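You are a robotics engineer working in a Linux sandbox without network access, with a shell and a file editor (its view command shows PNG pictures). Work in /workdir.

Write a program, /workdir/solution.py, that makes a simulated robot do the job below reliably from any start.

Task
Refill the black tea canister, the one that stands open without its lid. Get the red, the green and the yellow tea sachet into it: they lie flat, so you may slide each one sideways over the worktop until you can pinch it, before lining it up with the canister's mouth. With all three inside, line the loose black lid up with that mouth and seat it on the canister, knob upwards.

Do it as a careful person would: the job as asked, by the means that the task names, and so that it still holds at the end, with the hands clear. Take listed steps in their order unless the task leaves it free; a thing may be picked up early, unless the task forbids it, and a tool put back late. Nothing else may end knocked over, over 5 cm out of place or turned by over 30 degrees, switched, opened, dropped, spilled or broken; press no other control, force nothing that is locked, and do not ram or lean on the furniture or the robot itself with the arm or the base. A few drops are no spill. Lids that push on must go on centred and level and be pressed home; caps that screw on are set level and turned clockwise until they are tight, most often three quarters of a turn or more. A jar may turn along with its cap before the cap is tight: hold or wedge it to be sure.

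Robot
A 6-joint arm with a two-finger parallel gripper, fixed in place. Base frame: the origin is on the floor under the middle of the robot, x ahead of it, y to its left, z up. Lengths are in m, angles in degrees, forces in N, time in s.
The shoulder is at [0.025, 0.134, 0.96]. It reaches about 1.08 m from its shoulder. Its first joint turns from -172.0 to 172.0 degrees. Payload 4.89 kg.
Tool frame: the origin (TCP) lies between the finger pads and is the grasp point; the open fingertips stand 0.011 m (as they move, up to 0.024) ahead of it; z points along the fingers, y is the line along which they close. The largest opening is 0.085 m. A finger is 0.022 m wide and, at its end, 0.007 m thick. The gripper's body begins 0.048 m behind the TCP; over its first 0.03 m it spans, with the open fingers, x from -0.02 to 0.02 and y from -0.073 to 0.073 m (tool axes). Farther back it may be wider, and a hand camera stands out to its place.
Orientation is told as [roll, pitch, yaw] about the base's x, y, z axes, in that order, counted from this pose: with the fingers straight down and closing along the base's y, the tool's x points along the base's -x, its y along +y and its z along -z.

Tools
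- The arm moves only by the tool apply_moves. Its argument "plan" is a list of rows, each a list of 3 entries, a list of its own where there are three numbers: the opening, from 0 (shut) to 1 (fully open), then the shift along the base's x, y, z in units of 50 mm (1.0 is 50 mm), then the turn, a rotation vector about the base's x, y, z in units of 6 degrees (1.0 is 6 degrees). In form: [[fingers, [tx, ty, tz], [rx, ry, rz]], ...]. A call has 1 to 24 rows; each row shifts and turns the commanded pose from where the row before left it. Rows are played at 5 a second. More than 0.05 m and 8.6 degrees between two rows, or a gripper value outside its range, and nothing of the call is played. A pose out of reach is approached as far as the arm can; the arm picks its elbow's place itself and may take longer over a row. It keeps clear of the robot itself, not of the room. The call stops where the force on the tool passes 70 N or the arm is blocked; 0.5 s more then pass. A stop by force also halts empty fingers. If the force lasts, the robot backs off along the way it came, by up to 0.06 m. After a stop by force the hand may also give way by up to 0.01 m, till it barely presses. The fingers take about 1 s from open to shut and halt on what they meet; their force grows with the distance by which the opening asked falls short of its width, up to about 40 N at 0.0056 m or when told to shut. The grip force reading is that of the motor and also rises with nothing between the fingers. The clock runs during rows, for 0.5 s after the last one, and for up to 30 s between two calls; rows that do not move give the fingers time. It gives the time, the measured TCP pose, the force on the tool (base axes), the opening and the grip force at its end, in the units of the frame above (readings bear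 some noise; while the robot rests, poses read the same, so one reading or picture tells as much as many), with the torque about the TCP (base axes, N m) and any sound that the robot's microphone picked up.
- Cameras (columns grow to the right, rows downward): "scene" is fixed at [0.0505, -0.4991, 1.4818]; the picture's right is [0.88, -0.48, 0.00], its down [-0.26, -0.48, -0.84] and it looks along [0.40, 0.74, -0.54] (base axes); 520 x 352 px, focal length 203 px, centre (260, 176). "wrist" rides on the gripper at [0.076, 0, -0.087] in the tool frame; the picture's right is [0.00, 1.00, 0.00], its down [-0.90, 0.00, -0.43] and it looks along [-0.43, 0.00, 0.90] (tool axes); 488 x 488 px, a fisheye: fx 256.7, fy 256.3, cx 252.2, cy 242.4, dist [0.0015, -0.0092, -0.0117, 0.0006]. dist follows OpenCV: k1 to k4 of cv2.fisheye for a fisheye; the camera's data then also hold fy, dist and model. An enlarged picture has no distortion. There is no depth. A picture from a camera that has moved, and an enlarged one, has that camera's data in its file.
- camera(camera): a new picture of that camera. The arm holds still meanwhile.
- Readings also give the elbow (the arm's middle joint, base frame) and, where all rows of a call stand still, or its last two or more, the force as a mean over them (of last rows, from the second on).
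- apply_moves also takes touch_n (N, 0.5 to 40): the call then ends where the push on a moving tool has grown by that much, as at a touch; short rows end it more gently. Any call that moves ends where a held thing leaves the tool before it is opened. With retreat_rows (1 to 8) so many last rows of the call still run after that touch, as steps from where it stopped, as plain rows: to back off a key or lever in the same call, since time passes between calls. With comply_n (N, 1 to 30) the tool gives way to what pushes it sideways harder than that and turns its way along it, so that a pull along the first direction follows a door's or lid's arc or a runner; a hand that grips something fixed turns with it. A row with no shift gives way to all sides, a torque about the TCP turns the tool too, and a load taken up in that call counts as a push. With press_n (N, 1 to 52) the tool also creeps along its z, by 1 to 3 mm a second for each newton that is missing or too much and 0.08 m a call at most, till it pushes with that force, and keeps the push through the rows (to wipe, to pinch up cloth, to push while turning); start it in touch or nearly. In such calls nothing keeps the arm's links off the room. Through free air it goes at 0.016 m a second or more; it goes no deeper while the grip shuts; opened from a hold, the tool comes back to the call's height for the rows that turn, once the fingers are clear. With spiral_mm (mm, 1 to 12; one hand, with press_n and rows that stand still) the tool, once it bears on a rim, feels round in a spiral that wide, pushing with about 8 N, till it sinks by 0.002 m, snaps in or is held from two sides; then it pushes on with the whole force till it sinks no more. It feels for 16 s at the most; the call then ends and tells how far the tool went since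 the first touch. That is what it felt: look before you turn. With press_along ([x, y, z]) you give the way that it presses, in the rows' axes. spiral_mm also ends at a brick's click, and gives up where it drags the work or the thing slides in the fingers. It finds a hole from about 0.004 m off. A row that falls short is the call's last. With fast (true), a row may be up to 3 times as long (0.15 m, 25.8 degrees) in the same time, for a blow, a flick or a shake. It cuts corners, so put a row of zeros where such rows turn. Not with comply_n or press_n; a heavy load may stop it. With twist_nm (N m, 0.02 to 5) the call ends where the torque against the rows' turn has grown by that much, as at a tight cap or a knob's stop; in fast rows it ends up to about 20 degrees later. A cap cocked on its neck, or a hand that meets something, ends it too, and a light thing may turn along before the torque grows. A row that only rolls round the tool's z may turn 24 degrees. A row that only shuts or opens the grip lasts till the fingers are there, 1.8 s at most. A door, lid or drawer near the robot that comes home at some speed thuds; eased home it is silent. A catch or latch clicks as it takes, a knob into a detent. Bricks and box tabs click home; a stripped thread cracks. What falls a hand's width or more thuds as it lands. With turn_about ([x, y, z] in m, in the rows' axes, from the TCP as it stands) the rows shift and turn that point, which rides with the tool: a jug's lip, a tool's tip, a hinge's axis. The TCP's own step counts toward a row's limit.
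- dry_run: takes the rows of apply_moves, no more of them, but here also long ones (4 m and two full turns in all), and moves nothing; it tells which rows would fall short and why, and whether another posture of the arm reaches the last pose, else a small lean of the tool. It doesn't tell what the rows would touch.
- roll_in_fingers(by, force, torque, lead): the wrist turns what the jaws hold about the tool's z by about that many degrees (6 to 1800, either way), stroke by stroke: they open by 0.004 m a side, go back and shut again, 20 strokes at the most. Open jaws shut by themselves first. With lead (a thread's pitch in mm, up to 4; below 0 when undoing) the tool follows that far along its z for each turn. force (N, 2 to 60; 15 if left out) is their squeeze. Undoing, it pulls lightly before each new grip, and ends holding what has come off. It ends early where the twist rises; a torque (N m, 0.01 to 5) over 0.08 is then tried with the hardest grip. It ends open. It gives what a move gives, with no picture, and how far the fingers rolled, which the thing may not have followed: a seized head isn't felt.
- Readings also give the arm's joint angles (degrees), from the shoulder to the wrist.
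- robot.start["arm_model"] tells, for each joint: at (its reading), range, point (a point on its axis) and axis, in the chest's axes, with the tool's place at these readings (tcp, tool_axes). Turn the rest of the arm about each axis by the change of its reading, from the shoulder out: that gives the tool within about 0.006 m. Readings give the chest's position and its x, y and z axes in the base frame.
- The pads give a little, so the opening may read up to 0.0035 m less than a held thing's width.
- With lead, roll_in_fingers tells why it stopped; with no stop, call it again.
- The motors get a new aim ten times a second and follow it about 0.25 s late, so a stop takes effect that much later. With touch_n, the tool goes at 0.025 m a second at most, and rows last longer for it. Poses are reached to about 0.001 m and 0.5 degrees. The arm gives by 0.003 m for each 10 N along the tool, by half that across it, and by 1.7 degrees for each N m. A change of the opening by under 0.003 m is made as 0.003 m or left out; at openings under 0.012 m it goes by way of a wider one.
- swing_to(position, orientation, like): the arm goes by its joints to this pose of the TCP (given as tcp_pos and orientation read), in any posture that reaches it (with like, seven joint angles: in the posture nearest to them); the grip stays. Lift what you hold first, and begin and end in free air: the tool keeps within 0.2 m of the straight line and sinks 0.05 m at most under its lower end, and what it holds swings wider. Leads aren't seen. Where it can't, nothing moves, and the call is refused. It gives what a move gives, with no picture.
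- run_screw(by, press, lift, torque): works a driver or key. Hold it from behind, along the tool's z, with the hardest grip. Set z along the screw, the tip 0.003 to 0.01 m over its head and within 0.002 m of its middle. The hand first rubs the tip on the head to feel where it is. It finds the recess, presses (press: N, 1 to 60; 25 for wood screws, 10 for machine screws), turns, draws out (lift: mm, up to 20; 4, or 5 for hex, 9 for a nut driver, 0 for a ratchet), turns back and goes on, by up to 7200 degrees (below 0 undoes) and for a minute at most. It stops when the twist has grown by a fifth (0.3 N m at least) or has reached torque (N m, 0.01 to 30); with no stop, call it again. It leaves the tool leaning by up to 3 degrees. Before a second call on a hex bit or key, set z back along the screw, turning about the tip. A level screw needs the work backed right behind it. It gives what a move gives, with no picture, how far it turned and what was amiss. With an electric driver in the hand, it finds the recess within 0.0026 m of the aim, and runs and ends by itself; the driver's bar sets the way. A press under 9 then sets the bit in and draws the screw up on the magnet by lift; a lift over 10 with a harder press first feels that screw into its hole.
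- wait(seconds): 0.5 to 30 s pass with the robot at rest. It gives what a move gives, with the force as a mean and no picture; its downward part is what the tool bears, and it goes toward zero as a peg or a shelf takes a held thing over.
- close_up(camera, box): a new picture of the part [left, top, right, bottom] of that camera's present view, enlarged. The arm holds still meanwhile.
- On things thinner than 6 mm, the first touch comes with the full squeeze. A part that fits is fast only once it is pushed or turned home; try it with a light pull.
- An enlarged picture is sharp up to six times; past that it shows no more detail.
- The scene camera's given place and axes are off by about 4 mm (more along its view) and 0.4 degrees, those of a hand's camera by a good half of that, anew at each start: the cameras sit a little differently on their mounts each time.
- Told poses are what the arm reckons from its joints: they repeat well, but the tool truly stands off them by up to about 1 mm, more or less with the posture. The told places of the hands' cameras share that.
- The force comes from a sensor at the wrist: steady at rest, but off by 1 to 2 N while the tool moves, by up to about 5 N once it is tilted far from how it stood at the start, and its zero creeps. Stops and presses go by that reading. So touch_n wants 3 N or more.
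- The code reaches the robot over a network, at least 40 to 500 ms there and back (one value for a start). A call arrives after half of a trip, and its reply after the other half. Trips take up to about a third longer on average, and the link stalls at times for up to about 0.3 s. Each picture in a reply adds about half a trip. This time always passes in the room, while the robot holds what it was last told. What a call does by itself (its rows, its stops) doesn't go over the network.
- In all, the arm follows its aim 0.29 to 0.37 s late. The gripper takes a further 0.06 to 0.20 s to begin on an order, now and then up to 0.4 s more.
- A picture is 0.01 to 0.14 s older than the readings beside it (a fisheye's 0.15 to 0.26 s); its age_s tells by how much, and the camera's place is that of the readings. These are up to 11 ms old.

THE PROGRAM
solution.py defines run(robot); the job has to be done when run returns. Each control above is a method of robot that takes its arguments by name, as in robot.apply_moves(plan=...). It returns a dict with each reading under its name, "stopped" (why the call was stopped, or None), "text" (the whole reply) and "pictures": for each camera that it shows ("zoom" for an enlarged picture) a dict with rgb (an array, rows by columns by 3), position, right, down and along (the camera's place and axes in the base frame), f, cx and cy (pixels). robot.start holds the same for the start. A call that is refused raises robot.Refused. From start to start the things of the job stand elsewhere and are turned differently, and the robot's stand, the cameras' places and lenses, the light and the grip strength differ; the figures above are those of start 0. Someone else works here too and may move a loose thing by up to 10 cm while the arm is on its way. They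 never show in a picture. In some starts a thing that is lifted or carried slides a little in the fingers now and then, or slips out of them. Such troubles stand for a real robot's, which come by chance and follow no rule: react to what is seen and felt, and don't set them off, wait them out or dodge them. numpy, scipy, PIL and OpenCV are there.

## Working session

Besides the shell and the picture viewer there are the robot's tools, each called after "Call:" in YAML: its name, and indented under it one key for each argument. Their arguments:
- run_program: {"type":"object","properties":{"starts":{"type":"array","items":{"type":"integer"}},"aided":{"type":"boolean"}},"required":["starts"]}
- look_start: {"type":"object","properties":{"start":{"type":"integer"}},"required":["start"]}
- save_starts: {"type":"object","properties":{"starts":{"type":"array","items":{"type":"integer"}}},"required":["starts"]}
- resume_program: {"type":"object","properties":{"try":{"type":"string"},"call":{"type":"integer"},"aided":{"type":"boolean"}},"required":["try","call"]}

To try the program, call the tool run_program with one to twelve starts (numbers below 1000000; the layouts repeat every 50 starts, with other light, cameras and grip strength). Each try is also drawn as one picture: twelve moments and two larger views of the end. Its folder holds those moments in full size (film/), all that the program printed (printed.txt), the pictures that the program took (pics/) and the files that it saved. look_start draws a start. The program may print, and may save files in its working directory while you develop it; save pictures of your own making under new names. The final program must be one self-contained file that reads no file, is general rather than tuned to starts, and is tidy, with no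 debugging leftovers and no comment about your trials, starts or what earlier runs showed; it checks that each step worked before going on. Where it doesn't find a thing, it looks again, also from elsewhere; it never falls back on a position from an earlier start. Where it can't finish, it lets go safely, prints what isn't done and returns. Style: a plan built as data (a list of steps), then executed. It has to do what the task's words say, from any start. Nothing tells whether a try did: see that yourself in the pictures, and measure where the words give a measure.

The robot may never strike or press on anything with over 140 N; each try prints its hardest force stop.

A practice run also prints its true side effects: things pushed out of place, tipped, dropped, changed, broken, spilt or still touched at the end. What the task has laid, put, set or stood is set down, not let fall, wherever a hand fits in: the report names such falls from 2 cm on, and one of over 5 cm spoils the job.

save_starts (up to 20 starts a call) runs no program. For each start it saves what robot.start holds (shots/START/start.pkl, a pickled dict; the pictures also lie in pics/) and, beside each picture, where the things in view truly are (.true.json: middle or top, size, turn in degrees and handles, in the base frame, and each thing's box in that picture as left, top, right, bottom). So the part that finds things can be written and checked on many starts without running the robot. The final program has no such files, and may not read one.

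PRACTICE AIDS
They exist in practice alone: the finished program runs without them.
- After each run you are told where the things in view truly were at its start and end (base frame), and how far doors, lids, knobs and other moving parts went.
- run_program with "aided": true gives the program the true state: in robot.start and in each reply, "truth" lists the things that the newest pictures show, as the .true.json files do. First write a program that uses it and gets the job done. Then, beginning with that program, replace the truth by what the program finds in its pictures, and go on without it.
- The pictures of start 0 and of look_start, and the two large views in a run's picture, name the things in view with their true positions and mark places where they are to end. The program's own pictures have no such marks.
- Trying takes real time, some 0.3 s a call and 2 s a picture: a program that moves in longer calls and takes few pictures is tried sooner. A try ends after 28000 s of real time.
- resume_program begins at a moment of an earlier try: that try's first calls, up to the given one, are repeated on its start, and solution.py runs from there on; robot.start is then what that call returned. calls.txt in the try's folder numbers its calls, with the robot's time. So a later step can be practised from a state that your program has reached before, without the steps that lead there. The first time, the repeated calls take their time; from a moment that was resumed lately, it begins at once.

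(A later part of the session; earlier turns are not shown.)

```bash
cd /workdir; cat dev/src/60_job*
```

```text
# ---------------------------------------------------------------- the steps of the job

Held = namedtuple("Held", "name frame width pitch")


class Job:
    """The steps. Each checks its own outcome and raises Setback if it is not as it should be."""

    def __init__(self, robot):
        self.arm, self.room, self.held = Arm(robot), Room(), None
        self.pinches, self.inside, self.second_go = dict.fromkeys(HUES, 0), set(), False

    # ---- moving and looking

    @property
    def load(self):
        return load_balls(*self.held[:2]) if self.held else NO_LOAD

    def travel(self, goal):
        poses = self.room.route(self.arm.pose, goal, self.arm.opening, self.load)
        self.arm.go(*poses, step=0.025 if self.held else 0.04)
        self.check_hold()

    def rise(self):
        """Go up to the travel height by the clearer way, and open the empty hand."""
        clear = shifted(self.arm.pose, 0.03 * UP * (self.arm.pose[2] < TRAVEL))
        self.arm.go(clear, step=0.01)
        ways = [Way(slant / 20, [clear, raised(clear, TRAVEL, slant)], self.arm.opening, NO_LOAD) for slant in (0, 1)]
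        self.arm.go(self.room.cheapest(ways, least=-1).poses[1])
        self.arm.set_grip(WIDEST)

    def bring_camera(self, depth, right, up, yaw, pitch):
        yaw += bearing(self.room.kitchen[1][:, 0])
        self.travel(within_reach(pose_with(self.arm.mount[0], self.room.place(depth, right, up), yaw, pitch)))

    def view_from(self, spot, box=None):
        self.bring_camera(*spot)
        return self.arm.view(box)

    def look(self):
        """Take a picture from here, and bring the held thing, the canister and the lid up to date."""
        view = self.arm.view()
        if self.held:
            self.measure_load(view)
            middle = self.load[:, :3].mean(0)
            view.hide(view.from_tool(middle + 1.1 * (self.load[:, :3] - middle)))
        self.room.track(view)
        return view

    def check_hold(self):
        if self.held and self.arm.opening < self.held.width - 0.002:
            name, self.held = self.held.name, None
            raise Setback(f"the {title(name)} has slipped from the fingers")

    def measure_load(self, view):
        """Find how the held thing sits in the fingers."""
        (tcp, axes), (origin, turn) = view.tool, self.held.frame
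        frame = tcp + axes @ origin, axes @ turn
        if self.held.name == "lid":
            foot, share = fit_black(view, frame[0], PROFILES["lid"], (0.012, 0.005, 0.002), 0.01)
            frame = foot, frame[1]
        else:
            frame, share = fit_sachet(view, self.held.name, frame, (0.005, 0.005, 0.003, 0.1, 0.1, 0.03),
                                      (0.01, 0.005, 0.002))
        if share > 0.3:
            self.held = self.held._replace(frame=((frame[0] - tcp) @ axes, axes.T @ frame[1]))

    def measure_black(self, view, name):
        foot, share = fit_black(view, self.room.feet[name], PROFILES[name], (0.012, 0.005, 0.002))
        if share < 0.3:
            raise Setback(f"the {name}'s outline is not clear")
        self.room.feet[name] = foot

    def measure_sachets(self, view, wanted):
        """Refine the places of the sachets in view; insist on seeing the wanted one unless the hand hides it."""
        for colour, known in list(self.room.sachets.items()):
            frame, share = fit_lying(view, colour, known)
            if share < 0.85:
                other, better = spot_sachet(view, colour, known[0], 0.17)
                if better > share + 0.12:
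                    frame, share = other, better
            in_view = view.clear(sachet_outline(view, known, 0)[0]).mean()
            due = colour == wanted and in_view > 0.4
            if due and 0.2 < share < 0.85 * in_view:
                other, better = fit_propped(view, colour, frame)
                if better > share + 0.12:
                    frame, share = other, better
            if share > (0.45 * in_view if due else 0.8):
                self.room.sachets[colour] = frame
            elif due:
                raise Setback(f"the {colour} sachet is no longer where it was")

    def approach(self, name, ways):
        """Bring the hand down to a hover over a thing, looking on the way.

        ways() lists the ways to it as it lies at present. The result is the one taken, or None if none is clear.
        """
        way = None
        for _ in range(9):
            taken, way = way, self.room.cheapest(ways(), name, way)
            if way is None or taken and near(self.arm.pose, way.poses[1]):
                return way
            if taken and near(self.arm.pose, way.poses[0]):
                self.arm.set_grip(way.opening)
                self.arm.go(way.poses[1], touch_n=6)
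            else:
                self.travel(way.poses[0])
            view = self.look()
            if name == "lid":
                self.measure_black(view, name)
            else:
                self.measure_sachets(view, name)
        raise Setback(f"the {title(name)} does not keep its place")

    def take(self, name, frame, widths):
        """Grip a thing firmly across one of its widths, and lift it."""
        self.arm.set_grip(0.0)
        if not any(-0.0025 < self.arm.opening - width < 0.003 for width in widths):
            raise Setback(f"the fingers missed the {title(name)}: they stand {self.arm.opening:.4f} m apart")
        pose = self.arm.pose
        origin, axes = in_hand(frame, pose)
        self.held, self.second_go = Held(name, (origin * (1, 0, 1), axes), self.arm.opening, pose[4]), False
        self.room.feet.pop(name, None)
        self.room.sachets.pop(name, None)
        self.arm.go(shifted(pose, 0.03 * UP), step=0.01)
        self.check_hold()

    def let_go(self, play):
        width, self.held = self.arm.opening, None
        self.arm.set_grip(min(width + play, WIDEST))

    # ---- getting to know the room

    def find_kitchen(self):
        """Find the worktop's inner corner, looking from above it until two looks agree."""
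        self.room.kitchen, _ = find_corner(self.arm.first_view)
        self.arm.go(within_reach(self.arm.pose, 0.04))
        for _ in range(4):
            before = self.room.kitchen[0]
            self.room.kitchen, contrast = find_corner(self.view_from(OVERVIEW))
            if contrast > 0.3 and np.linalg.norm(self.room.kitchen[0] - before) < 0.04:
                return
        raise Setback("the worktop's corner is not clear")

    def calibrate(self):
        """Correct the camera's place on the hand by how it sees the finger pads against the bare worktop."""
        error, share = pad_error(self.view_from(PLAIN_SPOT, PADS_IN_PICTURE))
        if share > 0.5:
            self.arm.error = error

    def survey(self):
        """Find all things anew; while the open canister or the lid is not seen, look from other places."""
        for aside in (0.0, -0.07, 0.07):
            views = [self.view_from(np.add(spot, (-abs(aside), aside, 0, 0, 0))) for spot in SURVEY_SPOTS]
            if self.room.take_stock(views):
                break
        if "canister" not in self.room.feet:
            raise Setback("no open canister is seen")
        shares, found = dict.fromkeys(HUES, 0.45), {}
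        for view in views:
            for colour in [colour for colour in HUES if shares[colour] < 0.95 and colour not in self.inside]:
                frame, share = self.room.search_sachet(view, colour)
                if share > shares[colour]:
                    shares[colour], found[colour] = share, frame
        covered = {colour: frame for colour, frame in self.room.sachets.items()
                   if any(overlap(frame, other) for other in found.values())}
        self.room.sachets = covered | found

    def peek(self):
        """Look straight down into the canister; the result is the colour of the uppermost sachet in it."""
        eye = self.room.feet["canister"] + (CANISTER_HEIGHT + 0.17) * UP
        here, ways = self.arm.pose, []
        for yaw, pitch in product(yaws_at(eye, here[3], 15), range(0, 60, 10)):
            pose = pose_with(self.arm.mount[0], eye, yaw, pitch)
            ways.append(Way(np.abs(pose - here)[3:].sum() / 100, [pose, pose], self.arm.opening, NO_LOAD))
        way = self.room.cheapest(ways)
        if way is None:
            raise Setback("the camera cannot be brought over the canister")
        self.travel(way.poses[0])
        view = self.look()
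        return topmost_colour(view, self.room.feet["canister"])

    def locate(self, colour):
        """Look from more places for a sachet that has not been seen, and at last in the canister itself."""
        for spot in SEARCH_SPOTS:
            if self.held or colour in self.room.sachets:
                return
            view = self.view_from(spot)
            self.room.track(view)
            frame, share = self.room.search_sachet(view, colour)
            if share > 0.5:
                self.room.sachets[colour] = frame
        if colour not in self.room.sachets:
            if self.peek() != colour:
                raise Setback(f"the {colour} sachet is seen neither on the worktop nor in the canister")
            self.inside.add(colour)

    # ---- the sachets

    def brush_in(self, colour):
        """If a sachet that slipped has come to rest on the canister's rim, brush it into the mouth."""
        if self.held or self.room.sachets[colour][0][2] < TOP + CANISTER_HEIGHT / 2:
            return
        way = self.approach(colour, lambda: brush_ways(self.room, colour))
        if way is None:
            raise Setback(f"there is no room to reach the {colour} sachet on the rim")
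        self.arm.move(*way.poses[2:], step=0.005, touch_n=5)
        del self.room.sachets[colour]
        self.rise()
        self.check_inside(colour)

    def slide(self, colour):
        """Drag a sachet a few centimetres towards open ground with the shut fingertips."""
        way = self.approach(colour, lambda: slide_ways(self.room, colour))
        if way is None:
            raise Setback(f"there is no room to reach the {colour} sachet")
        start, end = way.poses[2:]
        self.arm.go(shifted(start, 0.015 * UP), touch_n=6)
        self.arm.touch(shifted(start, -0.009 * UP))
        self.arm.press(6)
        self.arm.move(shifted(self.arm.pose, (end - start)[:3]), step=0.005, press_n=6, press_along=[0, 0, -1])
        origin, axes = self.room.sachets[colour]
        self.room.sachets[colour] = origin + (self.arm.pose - start)[:3] * (1, 1, 0), axes
        self.rise()
        self.measure_sachets(self.look(), colour)

    def pinch(self, colour):
        """Pinch a sachet by two edges, sliding it first if it is hemmed in or has proved hard to take."""
        if self.held:
            return
        self.pinches[colour] += 1
        if self.pinches[colour] % 3 == 0:
            self.slide(colour)
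        for _ in range(6):
            way = self.approach(colour, lambda: pinch_ways(self.room, colour))
            if way is not None:
                break
            self.slide(colour)
        else:
            raise Setback(f"the {colour} sachet stays hemmed in")
        grip, frame = way.poses[2], self.room.sachets[colour]
        self.arm.set_grip(way.opening)
        self.arm.go(way.poses[1], shifted(grip, 0.012 * UP), step=0.01)
        self.arm.touch(shifted(grip, -0.014 * UP))
        if self.arm.pose[2] > grip[2] + 0.003:
            raise Setback(f"a finger came down on something beside the {colour} sachet")
        swing = finger_drop(width_across(frame, grip[3]), grip[4]) - finger_drop(self.arm.opening, grip[4])
        self.arm.go(shifted(self.arm.pose, (swing + 0.0008) * UP))
        self.take(colour, frame, SACHET[:2])
        self.pinches[colour] = 0

    def line_up(self, pitches, approach):
        """Bring the held thing over the canister's mouth, looking at both from the stops on the way."""
        way, passed = None, 0
        for _ in range(10):
            way = self.room.cheapest(mouth_ways(self.room, self.held.frame[0], self.load, self.arm.opening,
                                                pitches, approach, self.arm.pose[3]), taken=way)
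            if way is None:
                raise Setback("there is no clear way to the canister's mouth")
            *stops, over, _ = way.poses
            passed = next((k + 1 for k, pose in enumerate(stops) if passed and near(self.arm.pose, pose)), 0)
            if passed == len(stops):
                self.arm.go(raised(over, TRAVEL), over, step=0.02)
                return self.check_hold()
            self.travel(stops[passed])
            view = self.look()
            passed += 1
            if passed == len(stops):
                self.measure_black(view, "canister")
        raise Setback("the canister does not keep its place")

    def line_up_sachet(self, colour):
        self.line_up(PITCHES, FOR_SACHET)

    def let_in(self, colour):
        """Lower the sachet into the mouth as far as the hand fits, and let go of it."""
        canister, over = self.room.feet["canister"], self.arm.pose
        self.look()
        if not np.allclose(self.room.feet["canister"], canister):
            raise Setback("the canister has been moved")
        poses = np.array([shifted(over, -depth * UP) for depth in np.arange(0, 0.14, 0.002)])
        balls = hand_balls(self.held.width + 0.008)
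        gaps = cone_gap(placed(balls, poses), canister, BELLY, MOUTH, CANISTER_HEIGHT, True) - balls[:, 3]
        deepest = poses[np.argmax(gaps.min(1) < 0.006)]
        self.arm.move(deepest, touch_n=4)
        self.check_hold()
        if self.arm.pose[2] > deepest[2] + 0.012:
            raise Setback(f"the {colour} sachet caught on the rim")
        self.let_go(0.007)
        self.arm.go(raised(over, TRAVEL), step=0.02)

    def check_inside(self, colour):
        if self.peek() != colour:
            self.survey()
            if colour in self.room.sachets:
                raise Setback(f"the {colour} sachet lies outside the canister")
        self.inside.add(colour)

    # ---- the lid

    def grip_lid(self):
        if self.held:
            return
        if "lid" not in self.room.feet:
            raise Setback("the lid is not seen")
        way = self.approach("lid", lambda: knob_ways(self.room))
        if way is None:
            raise Setback("there is no room to reach the lid's knob")
        self.arm.go(*way.poses[1:], step=0.01, touch_n=5)
        foot = self.room.feet["lid"]
        self.take("lid", (foot, np.eye(3)), [2 * KNOB_RADIUS])
        if foot[2] > TOP + LID_HEIGHT:
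            self.free_hand()
            raise Setback("the lid was taken askew off the canister, and is set down to be taken level")

    def line_up_lid(self):
        self.line_up((self.held.pitch,), FOR_LID)

    def seat_lid(self):
        """Dip the lid's near edge into the mouth, draw it against the wall there, level it and press it in."""
        over, middle = self.arm.pose, self.held.frame[0]
        ahead, mouth = heading(over[3]), self.room.feet["canister"] + CANISTER_HEIGHT * UP
        dipped = pose_with(middle, mouth - 0.008 * ahead, over[3], over[4] + FOR_LID.tilt)
        self.arm.go(shifted(dipped, 0.016 * UP))
        self.arm.touch(shifted(dipped, -0.012 * UP), step=0.001)
        self.check_hold()
        self.arm.move(shifted(self.arm.pose, 0.002 * UP))
        self.arm.move(shifted(self.arm.pose, 0.012 * ahead), step=0.003, touch_n=8)
        pose, edge = self.arm.pose, middle + MOUTH * ahead @ tool_axes(over)
        self.arm.move(pose_with(edge, pose[:3] + tool_axes(pose) @ edge, *over[3:]), step=0.001, touch_n=6)
        self.arm.press(15)
        if self.arm.pose[2] < pose[2] - 0.02:
            raise Setback("the canister does not bear the lid")
        self.let_go(0.02)
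        self.arm.go(shifted(self.arm.pose, 0.05 * UP), step=0.015)

    def press_home(self):
        """Press on the knob with the shut fingertips; its height tells whether the lid is home."""
        self.look()
        self.arm.set_grip(0.0)
        home = fingers_on(self.room.feet["canister"] + (SEATED + LID_HEIGHT) * UP, 0.0, *self.arm.pose[3:])
        self.arm.go(shifted(home, 0.015 * UP), step=0.015)
        self.arm.touch(shifted(home, -0.008 * UP))
        self.arm.press(20)
        self.arm.go(shifted(home, 0.01 * UP))
        self.arm.touch(shifted(home, -0.008 * UP))
        proud = self.arm.pose[2] - home[2]
        self.arm.go(shifted(home, 0.04 * UP))
        if abs(proud) > 0.0025:
            raise Setback(f"the lid's knob stands {proud * 1000:.1f} mm higher than when seated")

    def withdraw(self):
        self.free_hand()
        self.bring_camera(*SURVEY_SPOTS[1])

    # ---- after a setback

    def set_down(self):
        way = self.room.cheapest(set_down_ways(self.room, self.held.frame[0], self.load, self.held.pitch,
                                               self.arm.pose[3]))
        if way is not None:
            self.travel(way.poses[0])
            self.arm.go(way.poses[1], touch_n=6)
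        self.arm.move(np.append((*self.arm.pose[:2], TOP), self.arm.pose[3:]), step=0.005, touch_n=4)
        self.let_go(0.01)

    def free_hand(self):
        """Set down what is held, and loosen the fingers from whatever else they may have caught."""
        with suppress(Setback):
            self.check_hold()
        if self.held:
            self.set_down()
        elif self.arm.opening > self.arm.grip + 0.001:
            self.let_go(0.01)
        self.rise()

    def recover(self):
        """Give a thing that is still held a second go; else free the hand and take stock again."""
        with suppress(Setback):
            self.check_hold()
        if self.held and not self.second_go:
            self.second_go = True
            self.arm.go(shifted(self.arm.pose, 0.03 * UP), step=0.01)
        elif self.room.feet:
            self.free_hand()
            self.survey()
```

```bash
cd /workdir; rm -f dev/a.png; python3 - <<'E'
import cv2,numpy as np
d='runs/036_start41/pics/'
ims=[]
for n in ['019','024','036','040','122','129','131','133','137','143','145','147']:
    im=cv2.imread(d+n+'_wrist.png'); im=cv2.resize(im,(400,400),interpolation=cv2.INTER_AREA)
    im=(255*(im/255.)**0.6).astype(np.uint8).copy(); cv2.putText(im,n,(3,14),0,0.5,(0,255,255),1); ims.append(im)
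cv2.imwrite('dev/a.png',np.vstack([np.hstack(ims[i:i+4]) for i in range(0,12,4)]))
E
grep -n "def has_left" -A22 solution.py; grep -n "def search_black" -A22 solution.py; grep -n "def fit_black" -A25 solution.py; grep -n "def spot_black" -A30 solution.py
```

```text
383:def has_left(view, foot, profile):
384-    """Whether the view shows bare worktop where a black thing should be."""
385-    points, outward = silhouette(view, foot, profile, 60)
386-    inside = points - 0.012 * outward
387-    bright = view.clear(inside) & (view.at(view.rgb.min(2), inside) > 0.4)
388-    return bright.sum() >= 7
389-
390-
391-def fit_black(view, foot, profile, reaches, lift=1e-5):
392-    """The foot of a black round thing fitted to its outline; lift is how far its height may differ."""
393-    pixel = view.pixel_size(foot + profile[-1][1] * UP)
394-    x, share = fit_outline(view, -np.sqrt(view.value),
395-                           lambda x: silhouette(view, x[:3], np.subtract(profile, (x[3], 0)), 90),
396-                           np.append(foot, 1.3 * pixel), np.array([0.03, 0.03, lift, pixel / 3]),
397-                           np.maximum(reaches, 3.5 * pixel), 0.13)
398-    return x[:3], share
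399-
400-
401-def copper_at(view, centre, radius):
402-    """The share of a small level disc that is seen to look like copper."""
403-    disc = centre + radius * np.vstack([r * heading(np.arange(0, 360, 20.0)) for r in (0.3, 0.6, 0.85)])
404-    red, _, blue = (view.at(channel, disc) for channel in cv2.split(view.rgb))
405-    return np.mean(view.clear(disc) & (red - blue > 0.025 + 0.2 * red))
709:    def search_black(self, views, name, centre, span):
710-        """The likeliest foot of a black thing around the centre, clear of the other ones; or None."""
711-        profile = PROFILES[kind(name)]
712-        feet = level_grid(centre * (1, 1, 0) + TOP * UP, span, 0.008).reshape(-1, 3)
713-        free = box_gap(self.local(feet), *WORK_AREA) < 0
714-        for other, foot in self.feet.items():
715-            if other != name:
716-                free &= np.linalg.norm((feet - foot)[:, :2], axis=1) > (0.13 if other == "kettle" else 0.105)
717-        feet = feet[free]
718-        if len(feet) == 0:
719-            return None
720-        evidence, seen = np.array([black_score(view, feet, profile, 0.008) for view in views]).transpose(1, 0, 2)
721-        score = evidence.sum(0) / (seen.sum(0) + 0.3)
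722-        best = score.argmax()
723-        if score[best] < (0.52 if name == "lid" else 0.45):
724-            return None
725-        foot, share = fit_black(views[evidence[:, best].argmax()], feet[best], profile, (0.012, 0.005))
726-        return foot if share > 0.4 else feet[best]
727-
728-    def take_stock(self, views):
729-        """Find the black things anew; the result tells whether the open canister and its lid are among them.
730-
731-        The open canister is the one without a knob or, once it is known, the one near its last place.
391:def fit_black(view, foot, profile, reaches, lift=1e-5):
392-    """The foot of a black round thing fitted to its outline; lift is how far its height may differ."""
393-    pixel = view.pixel_size(foot + profile[-1][1] * UP)
394-    x, share = fit_outline(view, -np.sqrt(view.value),
395-                           lambda x: silhouette(view, x[:3], np.subtract(profile, (x[3], 0)), 90),
396-                           np.append(foot, 1.3 * pixel), np.array([0.03, 0.03, lift, pixel / 3]),
397-                           np.maximum(reaches, 3.5 * pixel), 0.13)
398-    return x[:3], share
399-
400-
401-def copper_at(view, centre, radius):
402-    """The share of a small level disc that is seen to look like copper."""
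403-    disc = centre + radius * np.vstack([r * heading(np.arange(0, 360, 20.0)) for r in (0.3, 0.6, 0.85)])
404-    red, _, blue = (view.at(channel, disc) for channel in cv2.split(view.rgb))
405-    return np.mean(view.clear(disc) & (red - blue > 0.025 + 0.2 * red))
406-
407-
408-def sachet_outline(view, frame, blur):
409-    """Points on the outline of a sachet, whose frame lies in its middle, and their outward directions."""
410-    origin, axes = frame
411-    points, outward = [], []
412-    for k, side in product((0, 1), (1, -1)):
413-        out = side * axes[:, k]
414-        edge = origin + out * (SACHET[k] / 2 - blur)
415-        face = np.sign((view.eye - edge) @ axes[:, 2]) * axes[:, 2] * (SACHET[2] / 2 - 0.001)
416-        edge = edge + (-face if (view.eye - edge) @ out > 0 else face)
```

View /workdir/dev/a.png

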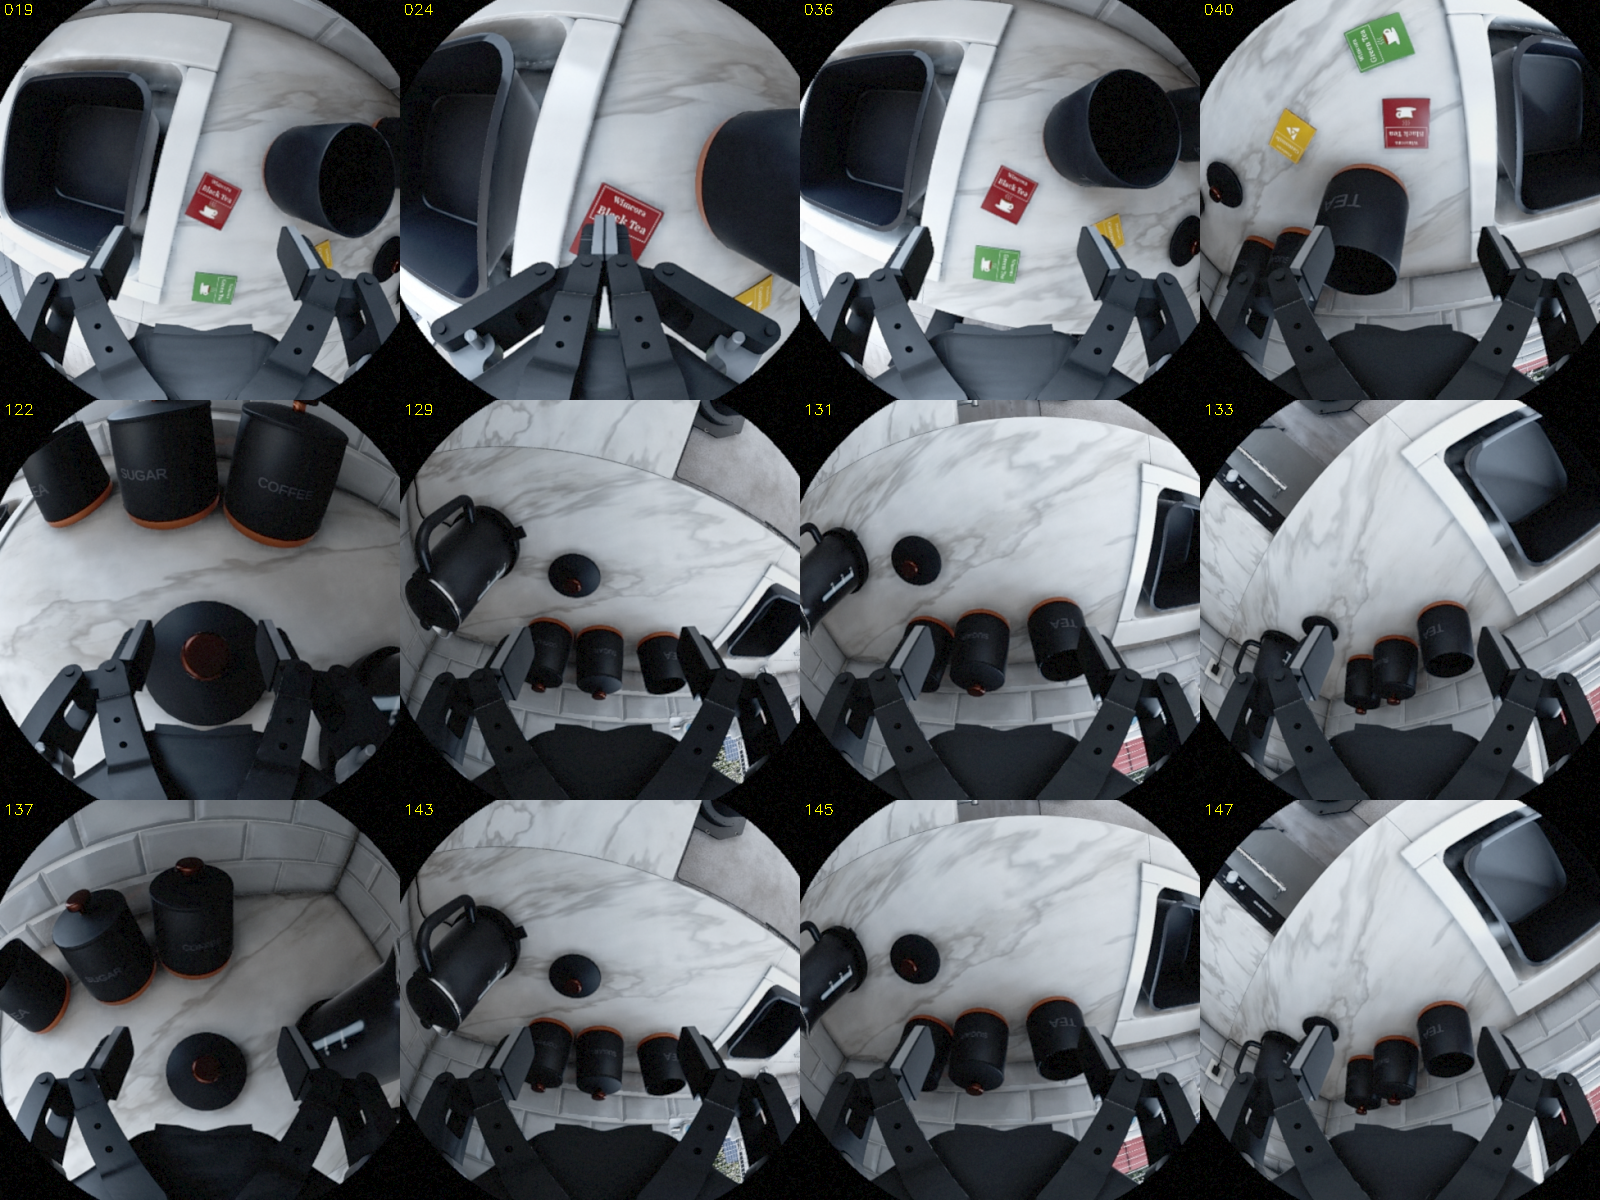

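```bash
cd /workdir; cat dev/src/30_see*; cat runs/036_start41/pics/129_wrist.json; ls dev; cat dev/common.py
```

```text
# ---------------------------------------------------------------- pictures

def moved_frame(x, frame):
    """A frame (origin, axes) shifted by x[:3] and turned by x[3:], both along its own axes."""
    origin, axes = frame
    return origin + axes @ x[:3], axes @ Rotation.from_rotvec(x[3:]).as_matrix()


def level_frame(origin, turn):
    return origin, np.array([heading(turn), heading(turn + 90), UP]).T


def level_grid(centre, span, step):
    line = np.arange(-span, span, step)
    return centre + np.stack(np.meshgrid(line, line, [0.0], indexing="ij"), -1)[:, :, 0]


def camera_axes(picture):
    return np.array([picture[k] for k in ("right", "down", "along")], float).T


def hand_parts(opening):
    """The corners, in the tool frame, of the parts of the hand that its camera sees."""
    face, tip = opening / 2, fingertip(opening)
    body = [(x, y, z) for x in (-0.02, 0.02) for y in (-0.04, 0.04) for z in (-0.064, -0.11)]
    pad = [(x, face + y, tip + z) for x in (-0.0115, 0.0115) for y in (-0.001, 0.008) for z in (0, -0.039)]
    back = [(x, face + y, tip + z) for x in (-0.008, 0.008)
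            for y, z in ((0.013, -0.005), (0.03, -0.045), (0.005, -0.045))]
    link = [(x, y, z) for x in (-0.02, 0.02)
            for y, z in ((face, tip - 0.04), (face + 0.033, tip - 0.043), (0.006, -0.075), (0.07, -0.09))]
    return [np.array(body)] + [np.array(part) * (1, side, 1) for part in (pad, back, link) for side in (1, -1)]


class View:
    """A picture of the hand camera, with the place of the tool and a corrected place of the camera."""

    def __init__(self, picture, reading, mount, error):
        self.data, self.opening = picture, reading["opening"]
        told = camera_axes(picture)
        self.tool = np.array(reading["tcp_pos"]), told @ mount[1].T
        self.told = self.tool[0] + self.tool[1] @ mount[0], told
        self.eye, self.axes = moved_frame(error, self.told)
        rgb = cv2.GaussianBlur(picture["rgb"].astype(np.float32), (0, 0), 0.7)
        low = rgb.min(2)
        bright = (low >= np.percentile(low, 80)) & (low <= np.percentile(low, 97))
        self.rgb = rgb / np.maximum(np.median(rgb[bright], axis=0), 1)
        self.value = self.rgb.max(2)
        self.open_air = self.lens_circle()
        for part in hand_parts(reading["opening"]):
            self.hide(self.from_tool(part))

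    def from_tool(self, points):
        return self.tool[0] + points @ self.tool[1].T

    def pixels(self, points, frame=None):
        eye, axes = frame or (self.eye, self.axes)
        x, y, z = np.moveaxis((points - eye) @ axes, -1, 0)
        if self.data.get("model") == "fisheye":
            aside = np.maximum(np.hypot(x, y), 1e-9)
            angle = np.minimum(np.arctan2(aside, z), 1.3)
            scale = angle * np.polyval(np.append(self.data["dist"][::-1], 1), angle ** 2) / aside
        else:
            scale = 1 / np.maximum(z, 1e-3)
        return np.stack([self.data["cx"] + self.data["f"] * x * scale,
                         self.data["cy"] + self.data.get("fy", self.data["f"]) * y * scale], -1)

    def pixel_size(self, point):
        return np.linalg.norm(point - self.eye) / self.data["f"]

    def at(self, image, points, frame=None):
        """The image's values where these points appear; zero outside the picture."""
        uv = np.clip(self.pixels(points, frame), -9, 9999).astype(np.float32).reshape(-1, 2)
        rows = np.resize(uv, (len(uv) // 1024 + 1, 1024, 2))
        return cv2.remap(image, rows, None, cv2.INTER_LINEAR).ravel()[:len(uv)].reshape(points.shape[:-1])

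    def clear(self, points):
        return self.at(self.open_air, points) > 0.9

    def lens_circle(self):
        mask = np.zeros(self.value.shape, np.float32)
        ring = self.eye + (1.65 * heading(np.arange(0, 360, 10.0)) + UP) @ self.axes.T
        return cv2.fillConvexPoly(mask, np.round(self.pixels(ring)).astype(np.int32), 1)

    def hide(self, corners):
        """Leave out what lies behind a body with these corners."""
        uv = np.clip(self.pixels(corners), -3000, 3000)
        hull = cv2.convexHull(np.round(uv).astype(np.int32))
        cv2.fillConvexPoly(self.open_air, hull, 0)
        cv2.polylines(self.open_air, [hull], True, 0, 5)

    def colour(self, name):
        """From zero to one: how surely each pixel has this colour, even if glare has paled it."""
        hue = cv2.cvtColor(self.rgb, cv2.COLOR_RGB2HSV)[..., 0]
        chroma = (self.value - self.rgb.min(2)) / (self.value + 0.15)
        middle, spread, least = HUES[name]
        return np.float32(ramp(np.abs(wrap(hue - middle)), spread + 3, spread - 3) * ramp(chroma, least, 1.8 * least)
                          * ramp(self.value, 0.08, 0.14) * self.open_air)

    def tint(self, name):
        """A smooth measure of a colour, whose steps mark the edges of a thing of that colour."""
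        return (self.rgb @ np.float32(TINTS[name])) / (self.value + 0.15)


def fit_outline(view, image, outline, start, spread, reaches, least):
    """Move a model's outline onto the steps down in an image.

    outline(x) gives points and their outward directions. The result is the fitted x and the
    share of the outline that lies on a step of at least the given height.
    """
    x, share = np.array(start, float), 0.0
    for reach in reaches:
        points, outward = outline(x)
        offsets = np.linspace(-1.5 * reach, 1.5 * reach, 121)
        across = points[:, None] + offsets[:, None] * outward[:, None]
        sums = np.cumsum(view.at(image, across), axis=1)
        steps = (2 * sums[:, 20:-20] - sums[:, :-40] - sums[:, 40:]) / 20
        best = steps.argmax(1)
        good = (steps.max(1) > least) & (best > 0) & (best < 80) & view.clear(across[:, 40:81:10]).all(1)
        if good.sum() < 8:
            return x, 0.0
        found = points + (offsets[best + 20] + reach / 80)[:, None] * outward
        along = np.cross(np.linalg.svd(outward, full_matrices=False)[2][2], outward)
        sheet = unit(np.cross(found - view.eye, along))
        sheet /= (sheet * outward).sum(1, keepdims=True)
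        scale = max(reach / 6, 0.0004)

        def misses(y):
            return ((outline(y)[0] - found) * sheet).sum(1)[good] / scale

        def residuals(y):
            miss = misses(y)
            return np.append(np.sign(miss) * np.sqrt(np.log1p(miss ** 2)), (y - start) / spread)

        x = least_squares(residuals, x, x_scale=spread, max_nfev=12).x
        share = (np.abs(misses(x)) * scale < max(reach / 3, 0.001)).sum() / len(points)
    return x, share


def silhouette(view, feet, profile, count):
    """Points on the outline of upright round things as the view sees them, and their outward directions."""
    outward = heading(np.arange(count) * 360.0 / count)
    radius, height = np.array(profile).T
    feet = np.asarray(feet)[..., None, :]
    out = (((feet - view.eye) * outward).sum(-1)[..., None] + radius) / np.maximum(
        view.eye[2] - feet[..., 2:] - height, 0.01)
    ring = out.argmax(-1)[..., None]
    return feet + radius[ring] * outward + height[ring] * UP, outward


def black_score(view, feet, profile, slack):
    """For each foot: the evidence that a black thing of this profile stands there, and how much is in view."""
    points, outward = silhouette(view, feet, profile, 28)
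    inside, outside = points - slack * outward, points + slack * outward
    seen = view.clear(inside) & view.clear(outside)
    dark, light = view.at(view.value, inside), view.at(view.value, outside)
    edge = ramp((light + 0.04) / (dark + 0.04), 1.4, 2.4) - 1.5 * ramp(dark, 0.3, 0.5)
    return (edge * seen).mean(-1), seen.mean(-1)


def has_left(view, foot, profile):
    """Whether the view shows bare worktop where a black thing should be."""
    points, outward = silhouette(view, foot, profile, 60)
    inside = points - 0.012 * outward
    bright = view.clear(inside) & (view.at(view.rgb.min(2), inside) > 0.4)
    return bright.sum() >= 7


def fit_black(view, foot, profile, reaches, lift=1e-5):
    """The foot of a black round thing fitted to its outline; lift is how far its height may differ."""
    pixel = view.pixel_size(foot + profile[-1][1] * UP)
    x, share = fit_outline(view, -np.sqrt(view.value),
                           lambda x: silhouette(view, x[:3], np.subtract(profile, (x[3], 0)), 90),
                           np.append(foot, 1.3 * pixel), np.array([0.03, 0.03, lift, pixel / 3]),
                           np.maximum(reaches, 3.5 * pixel), 0.13)
    return x[:3], share


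def copper_at(view, centre, radius):
    """The share of a small level disc that is seen to look like copper."""
    disc = centre + radius * np.vstack([r * heading(np.arange(0, 360, 20.0)) for r in (0.3, 0.6, 0.85)])
    red, _, blue = (view.at(channel, disc) for channel in cv2.split(view.rgb))
    return np.mean(view.clear(disc) & (red - blue > 0.025 + 0.2 * red))


def sachet_outline(view, frame, blur):
    """Points on the outline of a sachet, whose frame lies in its middle, and their outward directions."""
    origin, axes = frame
    points, outward = [], []
    for k, side in product((0, 1), (1, -1)):
        out = side * axes[:, k]
        edge = origin + out * (SACHET[k] / 2 - blur)
        face = np.sign((view.eye - edge) @ axes[:, 2]) * axes[:, 2] * (SACHET[2] / 2 - 0.001)
        edge = edge + (-face if (view.eye - edge) @ out > 0 else face)
        points.append(edge + np.linspace(-0.42, 0.42, 16)[:, None] * SACHET[1 - k] * axes[:, 1 - k])
        outward.append(np.tile(out, (16, 1)))
    return np.vstack(points), np.vstack(outward)


def fit_sachet(view, colour, frame, spread, reaches):
    """A sachet's frame fitted to its outline; spread bounds its shift and turn along its own axes."""
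    blur = view.pixel_size(frame[0])
    x, share = fit_outline(view, view.tint(colour), lambda x: sachet_outline(view, moved_frame(x[:6], frame), x[6]),
                           np.append(np.zeros(6), blur / 2), np.append(spread, blur / 4), reaches, 0.035)
    return moved_frame(x[:6], frame), share


def fit_lying(view, colour, frame):
    return fit_sachet(view, colour, frame, (0.02, 0.02, 1e-5, 1e-5, 1e-5, 0.3), (0.008, 0.004, 0.003))


def fit_propped(view, colour, frame):
    """The plan view of a sachet that may rest on something else, and its share of fitting outline."""
    (origin, axes), share = fit_sachet(view, colour, frame, (0.02, 0.02, 0.008, 0.2, 0.2, 0.3), (0.012, 0.006, 0.003))
    return level_frame(np.append(origin[:2], frame[0][2]), bearing(axes[:, 0])), share


def spot_sachet(view, colour, centre, span):
    """The best place and turn for a sachet lying within span of the centre, and its share of fitting outline."""
    step = 0.003
    grid = level_grid(centre, span, step)
    evidence = view.at(view.colour(colour), grid + UP * SACHET[2] / 2)
    u, v = np.meshgrid(*[np.arange(-19, 20) * step] * 2, indexing="ij")
    best = (0.3, None, None)
    for turn in np.arange(0, 180, 10.0):
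        c, s, _ = heading(turn)
        beyond = np.maximum(np.abs(c * u + s * v) - SACHET[0] / 2, np.abs(c * v - s * u) - SACHET[1] / 2)
        kernel = np.where(beyond < 0, np.where(beyond > -0.008, 1.3, 0.8), -1.0 * (beyond < 0.008))
        score = cv2.filter2D(evidence, -1, (kernel / (beyond < 0).sum()).astype(np.float32),
                             borderType=cv2.BORDER_CONSTANT)
        if score.max() > best[0]:
            best = score.max(), grid[np.unravel_index(score.argmax(), score.shape)], turn
    if best[1] is None:
        return None, 0.0
    return max((fit_lying(view, colour, level_frame(best[1], best[2] + k)) for k in (0, 90)), key=lambda fit: fit[1])


def topmost_colour(view, foot):
    """The colour of the sachet that lies uppermost on the canister's dark floor, or None."""
    points = level_grid(foot + 0.015 * UP, 0.08, 0.0015)
    points = points[view.clear(points)]
    radius = np.linalg.norm((points - foot)[:, :2], axis=1)
    rgb = np.stack([view.at(channel, points) for channel in cv2.split(view.rgb)], -1)
    glow = rgb[radius < 0.035].mean(0) - rgb[(radius > MOUTH) & (radius < 0.08)].mean(0)
    hue = wrap(cv2.cvtColor((glow - glow.min())[None, None], cv2.COLOR_RGB2HSV)[0, 0, 0])
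    names = [name for name, (low, high) in HUES_IN_SHADE.items() if low < hue <= high]
    return names[0] if names and np.ptp(glow) > 0.002 else None


def pad_error(view):
    """The camera's shift and turn on its mount, from where the edges of the open finger pads appear."""
    face, tip = view.opening / 2, fingertip(view.opening)
    edges = (((-0.005, face, tip - 0.0012), (0.008, face, tip - 0.0012), (0, -1, 0)),
             ((-0.0105, face, tip - 0.008), (-0.0105, face, tip - 0.035), (0, -1, 0)),
             ((0.011, face + 0.0019, tip - 0.006), (0.011, face + 0.0019, tip - 0.034), (0, 1, 0)))
    lines = [np.array(edge) * (1, side, 1) @ view.tool[1].T for edge in edges for side in (1, -1)]
    points = view.tool[0] + np.vstack([np.linspace(a, b, 12) for a, b, _ in lines])
    along = np.repeat([unit(b - a) for a, b, _ in lines], 12, axis=0)
    outward = np.repeat([out for _, _, out in lines], 12, axis=0)
    image, spread = -np.sqrt(view.value), np.array([0.004, 0.004, 0.004, 0.001, 0.001, 0.005])

    def contrast(shift):
        frame = moved_frame(np.append(shift, np.zeros(3)), view.told)
        return np.minimum(view.at(image, points - 0.001 * outward, frame)
                          - view.at(image, points + 0.001 * outward, frame), 0.3).mean()

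    line = np.arange(-0.006, 0.0061, 0.001)
    error = np.append(max(product(line, line, line[::2]), key=contrast), np.zeros(3))
    for reach in (0.002, 0.001):
        frame = moved_frame(error, view.told)
        offsets = np.linspace(-reach, reach, 41)
        across = points[:, None] + offsets[:, None] * outward[:, None]
        steps = -np.gradient(cv2.GaussianBlur(view.at(image, across, frame), (15, 1), 2.5), axis=1)
        found = view.pixels(points + offsets[steps.argmax(1), None] * outward, frame)
        run = unit(view.pixels(points + 0.001 * along, frame) - view.pixels(points, frame))

        def misses(x):
            off = view.pixels(points, moved_frame(x, view.told)) - found
            return off[:, 0] * run[:, 1] - off[:, 1] * run[:, 0]

        error = least_squares(lambda x: np.append(misses(x) / 0.4, x / spread), error, loss="soft_l1",
                              x_scale=spread).x
    return error, np.mean(np.abs(misses(error)) < 1.0)


def find_corner(view):
    """The frame (depth, right, up) at the inner corner of the L-shaped worktop, and its edges' contrast."""
    light = np.log(view.rgb.min(2) + 0.04)
    depth, right = np.meshgrid(np.arange(-0.1, 0.9, 0.004), np.arange(-0.3, 0.7, 0.004), indexing="ij")
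    best, run = (-1.0, None), 100
    for turn in np.arange(38, 52.1, 0.5):
        axes = np.array([heading(turn), heading(turn - 90), UP]).T
        points = np.stack([depth, right, np.full_like(depth, TOP - EDGE_DROP)], -1) @ axes.T
        image, seen = view.at(light, points), view.clear(points)
        inward, sideways = (np.clip(np.gradient(image, axis=k), -0.4, 0.4) * seen for k in (0, 1))
        score = cv2.blur(inward, (run, 1), anchor=(run - 1, 0)) + cv2.blur(sideways, (1, run), anchor=(0, run - 1))
        score[:run] = score[:, :run] = 0
        if score.max() > best[0]:
            best = score.max(), (points[np.unravel_index(score.argmax(), score.shape)] * (1, 1, 0), axes)
    return best[::-1]


{"position": [0.758, 0.0344, 1.2997], "right": [-0.8665, 0.4992, 0.0031], "down": [0.3817, 0.6584, 0.6487], "along": [0.3218, 0.5633, -0.761], "f": 256.7, "cx": 252.2, "cy": 242.4, "fy": 256.3, "dist": [0.0015, -0.0092, -0.0117, 0.0006], "model": "fisheye", "age_s": 0.181}a.png
b.png
build.sh
common.py
corner.py
e1.py
ed.py
exp1.py
exp2.py
exp3.py
exp4.py
exp5.py
exp6.py
exp7.py
exp8.py
exp9.py
final_v1.py
g1.pkl
g2.pkl
grab.py
handfit.py
hook.py
inhand.py
k.pkl
lib0.py
mont.py
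new0.txt
new1.txt
o0.txt
o1.txt
old0.txt
peeks.pkl
peeks.py
pics.py
plan_lib.py
prog.py
replay.py
seat.py
show.py
slides.py
slips.py
src
src_013
src_028
src_033
t1.py
t10.py
t11.py
t12.py
t13.py
t14.py
t15.py
t16.py
t17.py
t18.py
t19.py
t2.py
t20.py
t21.py
t21.txt
t22.py
t23.py
t24.py
t3.py
t30.py
t31.py
t32.py
t33.py
t34.py
t35.py
t36.py
t37.py
t38.py
t39.py
t4.py
t40.py
t5.py
t6.py
t7.py
t8.py
t9.py
t_ik.py
t_plan.py
t_see.py
tail.py
takes.py
import numpy as np, cv2, json, pickle, glob
def project(p, P):
    P=np.asarray(P,float)
    d=P-np.asarray(p['position'])
    x=d@np.asarray(p['right']); y=d@np.asarray(p['down']); z=d@np.asarray(p['along'])
    if p.get('model')=='fisheye':
        r=np.hypot(x,y); th=np.arctan2(r,z); k=p['dist']
        td=th*(1+k[0]*th**2+k[1]*th**4+k[2]*th**6+k[3]*th**8)
        s=td/np.maximum(r,1e-9)
        u=p['cx']+p['f']*x*s; v=p['cy']+p['fy']*y*s
        bad=th>1.3
    else:
        u=p['cx']+p['f']*x/z; v=p['cy']+p.get('fy',p['f'])*y/z; bad=z<=0
    u=np.where(bad,-1e4,u); v=np.where(bad,-1e4,v)
    return np.stack([u,v],-1)
def ortho(p,z,x0,x1,y0,y1,res):
    xs=np.arange(x1,x0,-res); ys=np.arange(y1,y0,-res)
    X,Y=np.meshgrid(xs,ys,indexing='ij')
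    uv=project(p,np.stack([X,Y,np.full_like(X,z)],-1)).astype(np.float32)
    return cv2.remap(p['rgb'],uv[...,0],uv[...,1],cv2.INTER_CUBIC)
def load(n):
    s=pickle.load(open(f'/workdir/shots/{n}/start.pkl','rb'))
    T={}
    for c in ('scene','wrist'):
        for t in json.load(open(f'/workdir/shots/{n}/pics/000_{c}.true.json'))['things']: T[t['name']]=t
    return s,T
def rays(p,uv):
    uv=np.asarray(uv,float)
    a=(uv[...,0]-p['cx'])/p['f']; b=(uv[...,1]-p['cy'])/p.get('fy',p['f'])
    if p.get('model')=='fisheye':
        td=np.hypot(a,b); th=td.copy(); k=p['dist']
        for _ in range(12): th=td/(1+k[0]*th**2+k[1]*th**4+k[2]*th**6+k[3]*th**8)
        s=np.sin(th)/np.maximum(td,1e-9); a,b,c=a*s,b*s,np.cos(th)
    else: c=np.ones_like(a)
    d=a[...,None]*p['right']+b[...,None]*p['down']+c[...,None]*p['along']
    return d/np.linalg.norm(d,axis=-1,keepdims=True)
def onplane(p,uv,z):
    d=rays(p,uv); return p['position']+d*((z-p['position'][2])/d[...,2])[...,None]
def pk(f): return list(pickle.load(open(f,'rb'))['pictures'].values())[0]
def tri(obs):
    A=np.zeros((3,3)); b=np.zeros(3)
    for p,uv in obs:
        d=rays(p,uv); M=np.eye(3)-np.outer(d,d); A+=M; b+=M@p['position']
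    return np.linalg.solve(A,b)
def readlog(d):
    out=[]; f=open(f'/workdir/runs/{d}/log.pkl','rb')
    while True:
        try: out.append(pickle.load(f))
        except EOFError: return out
```

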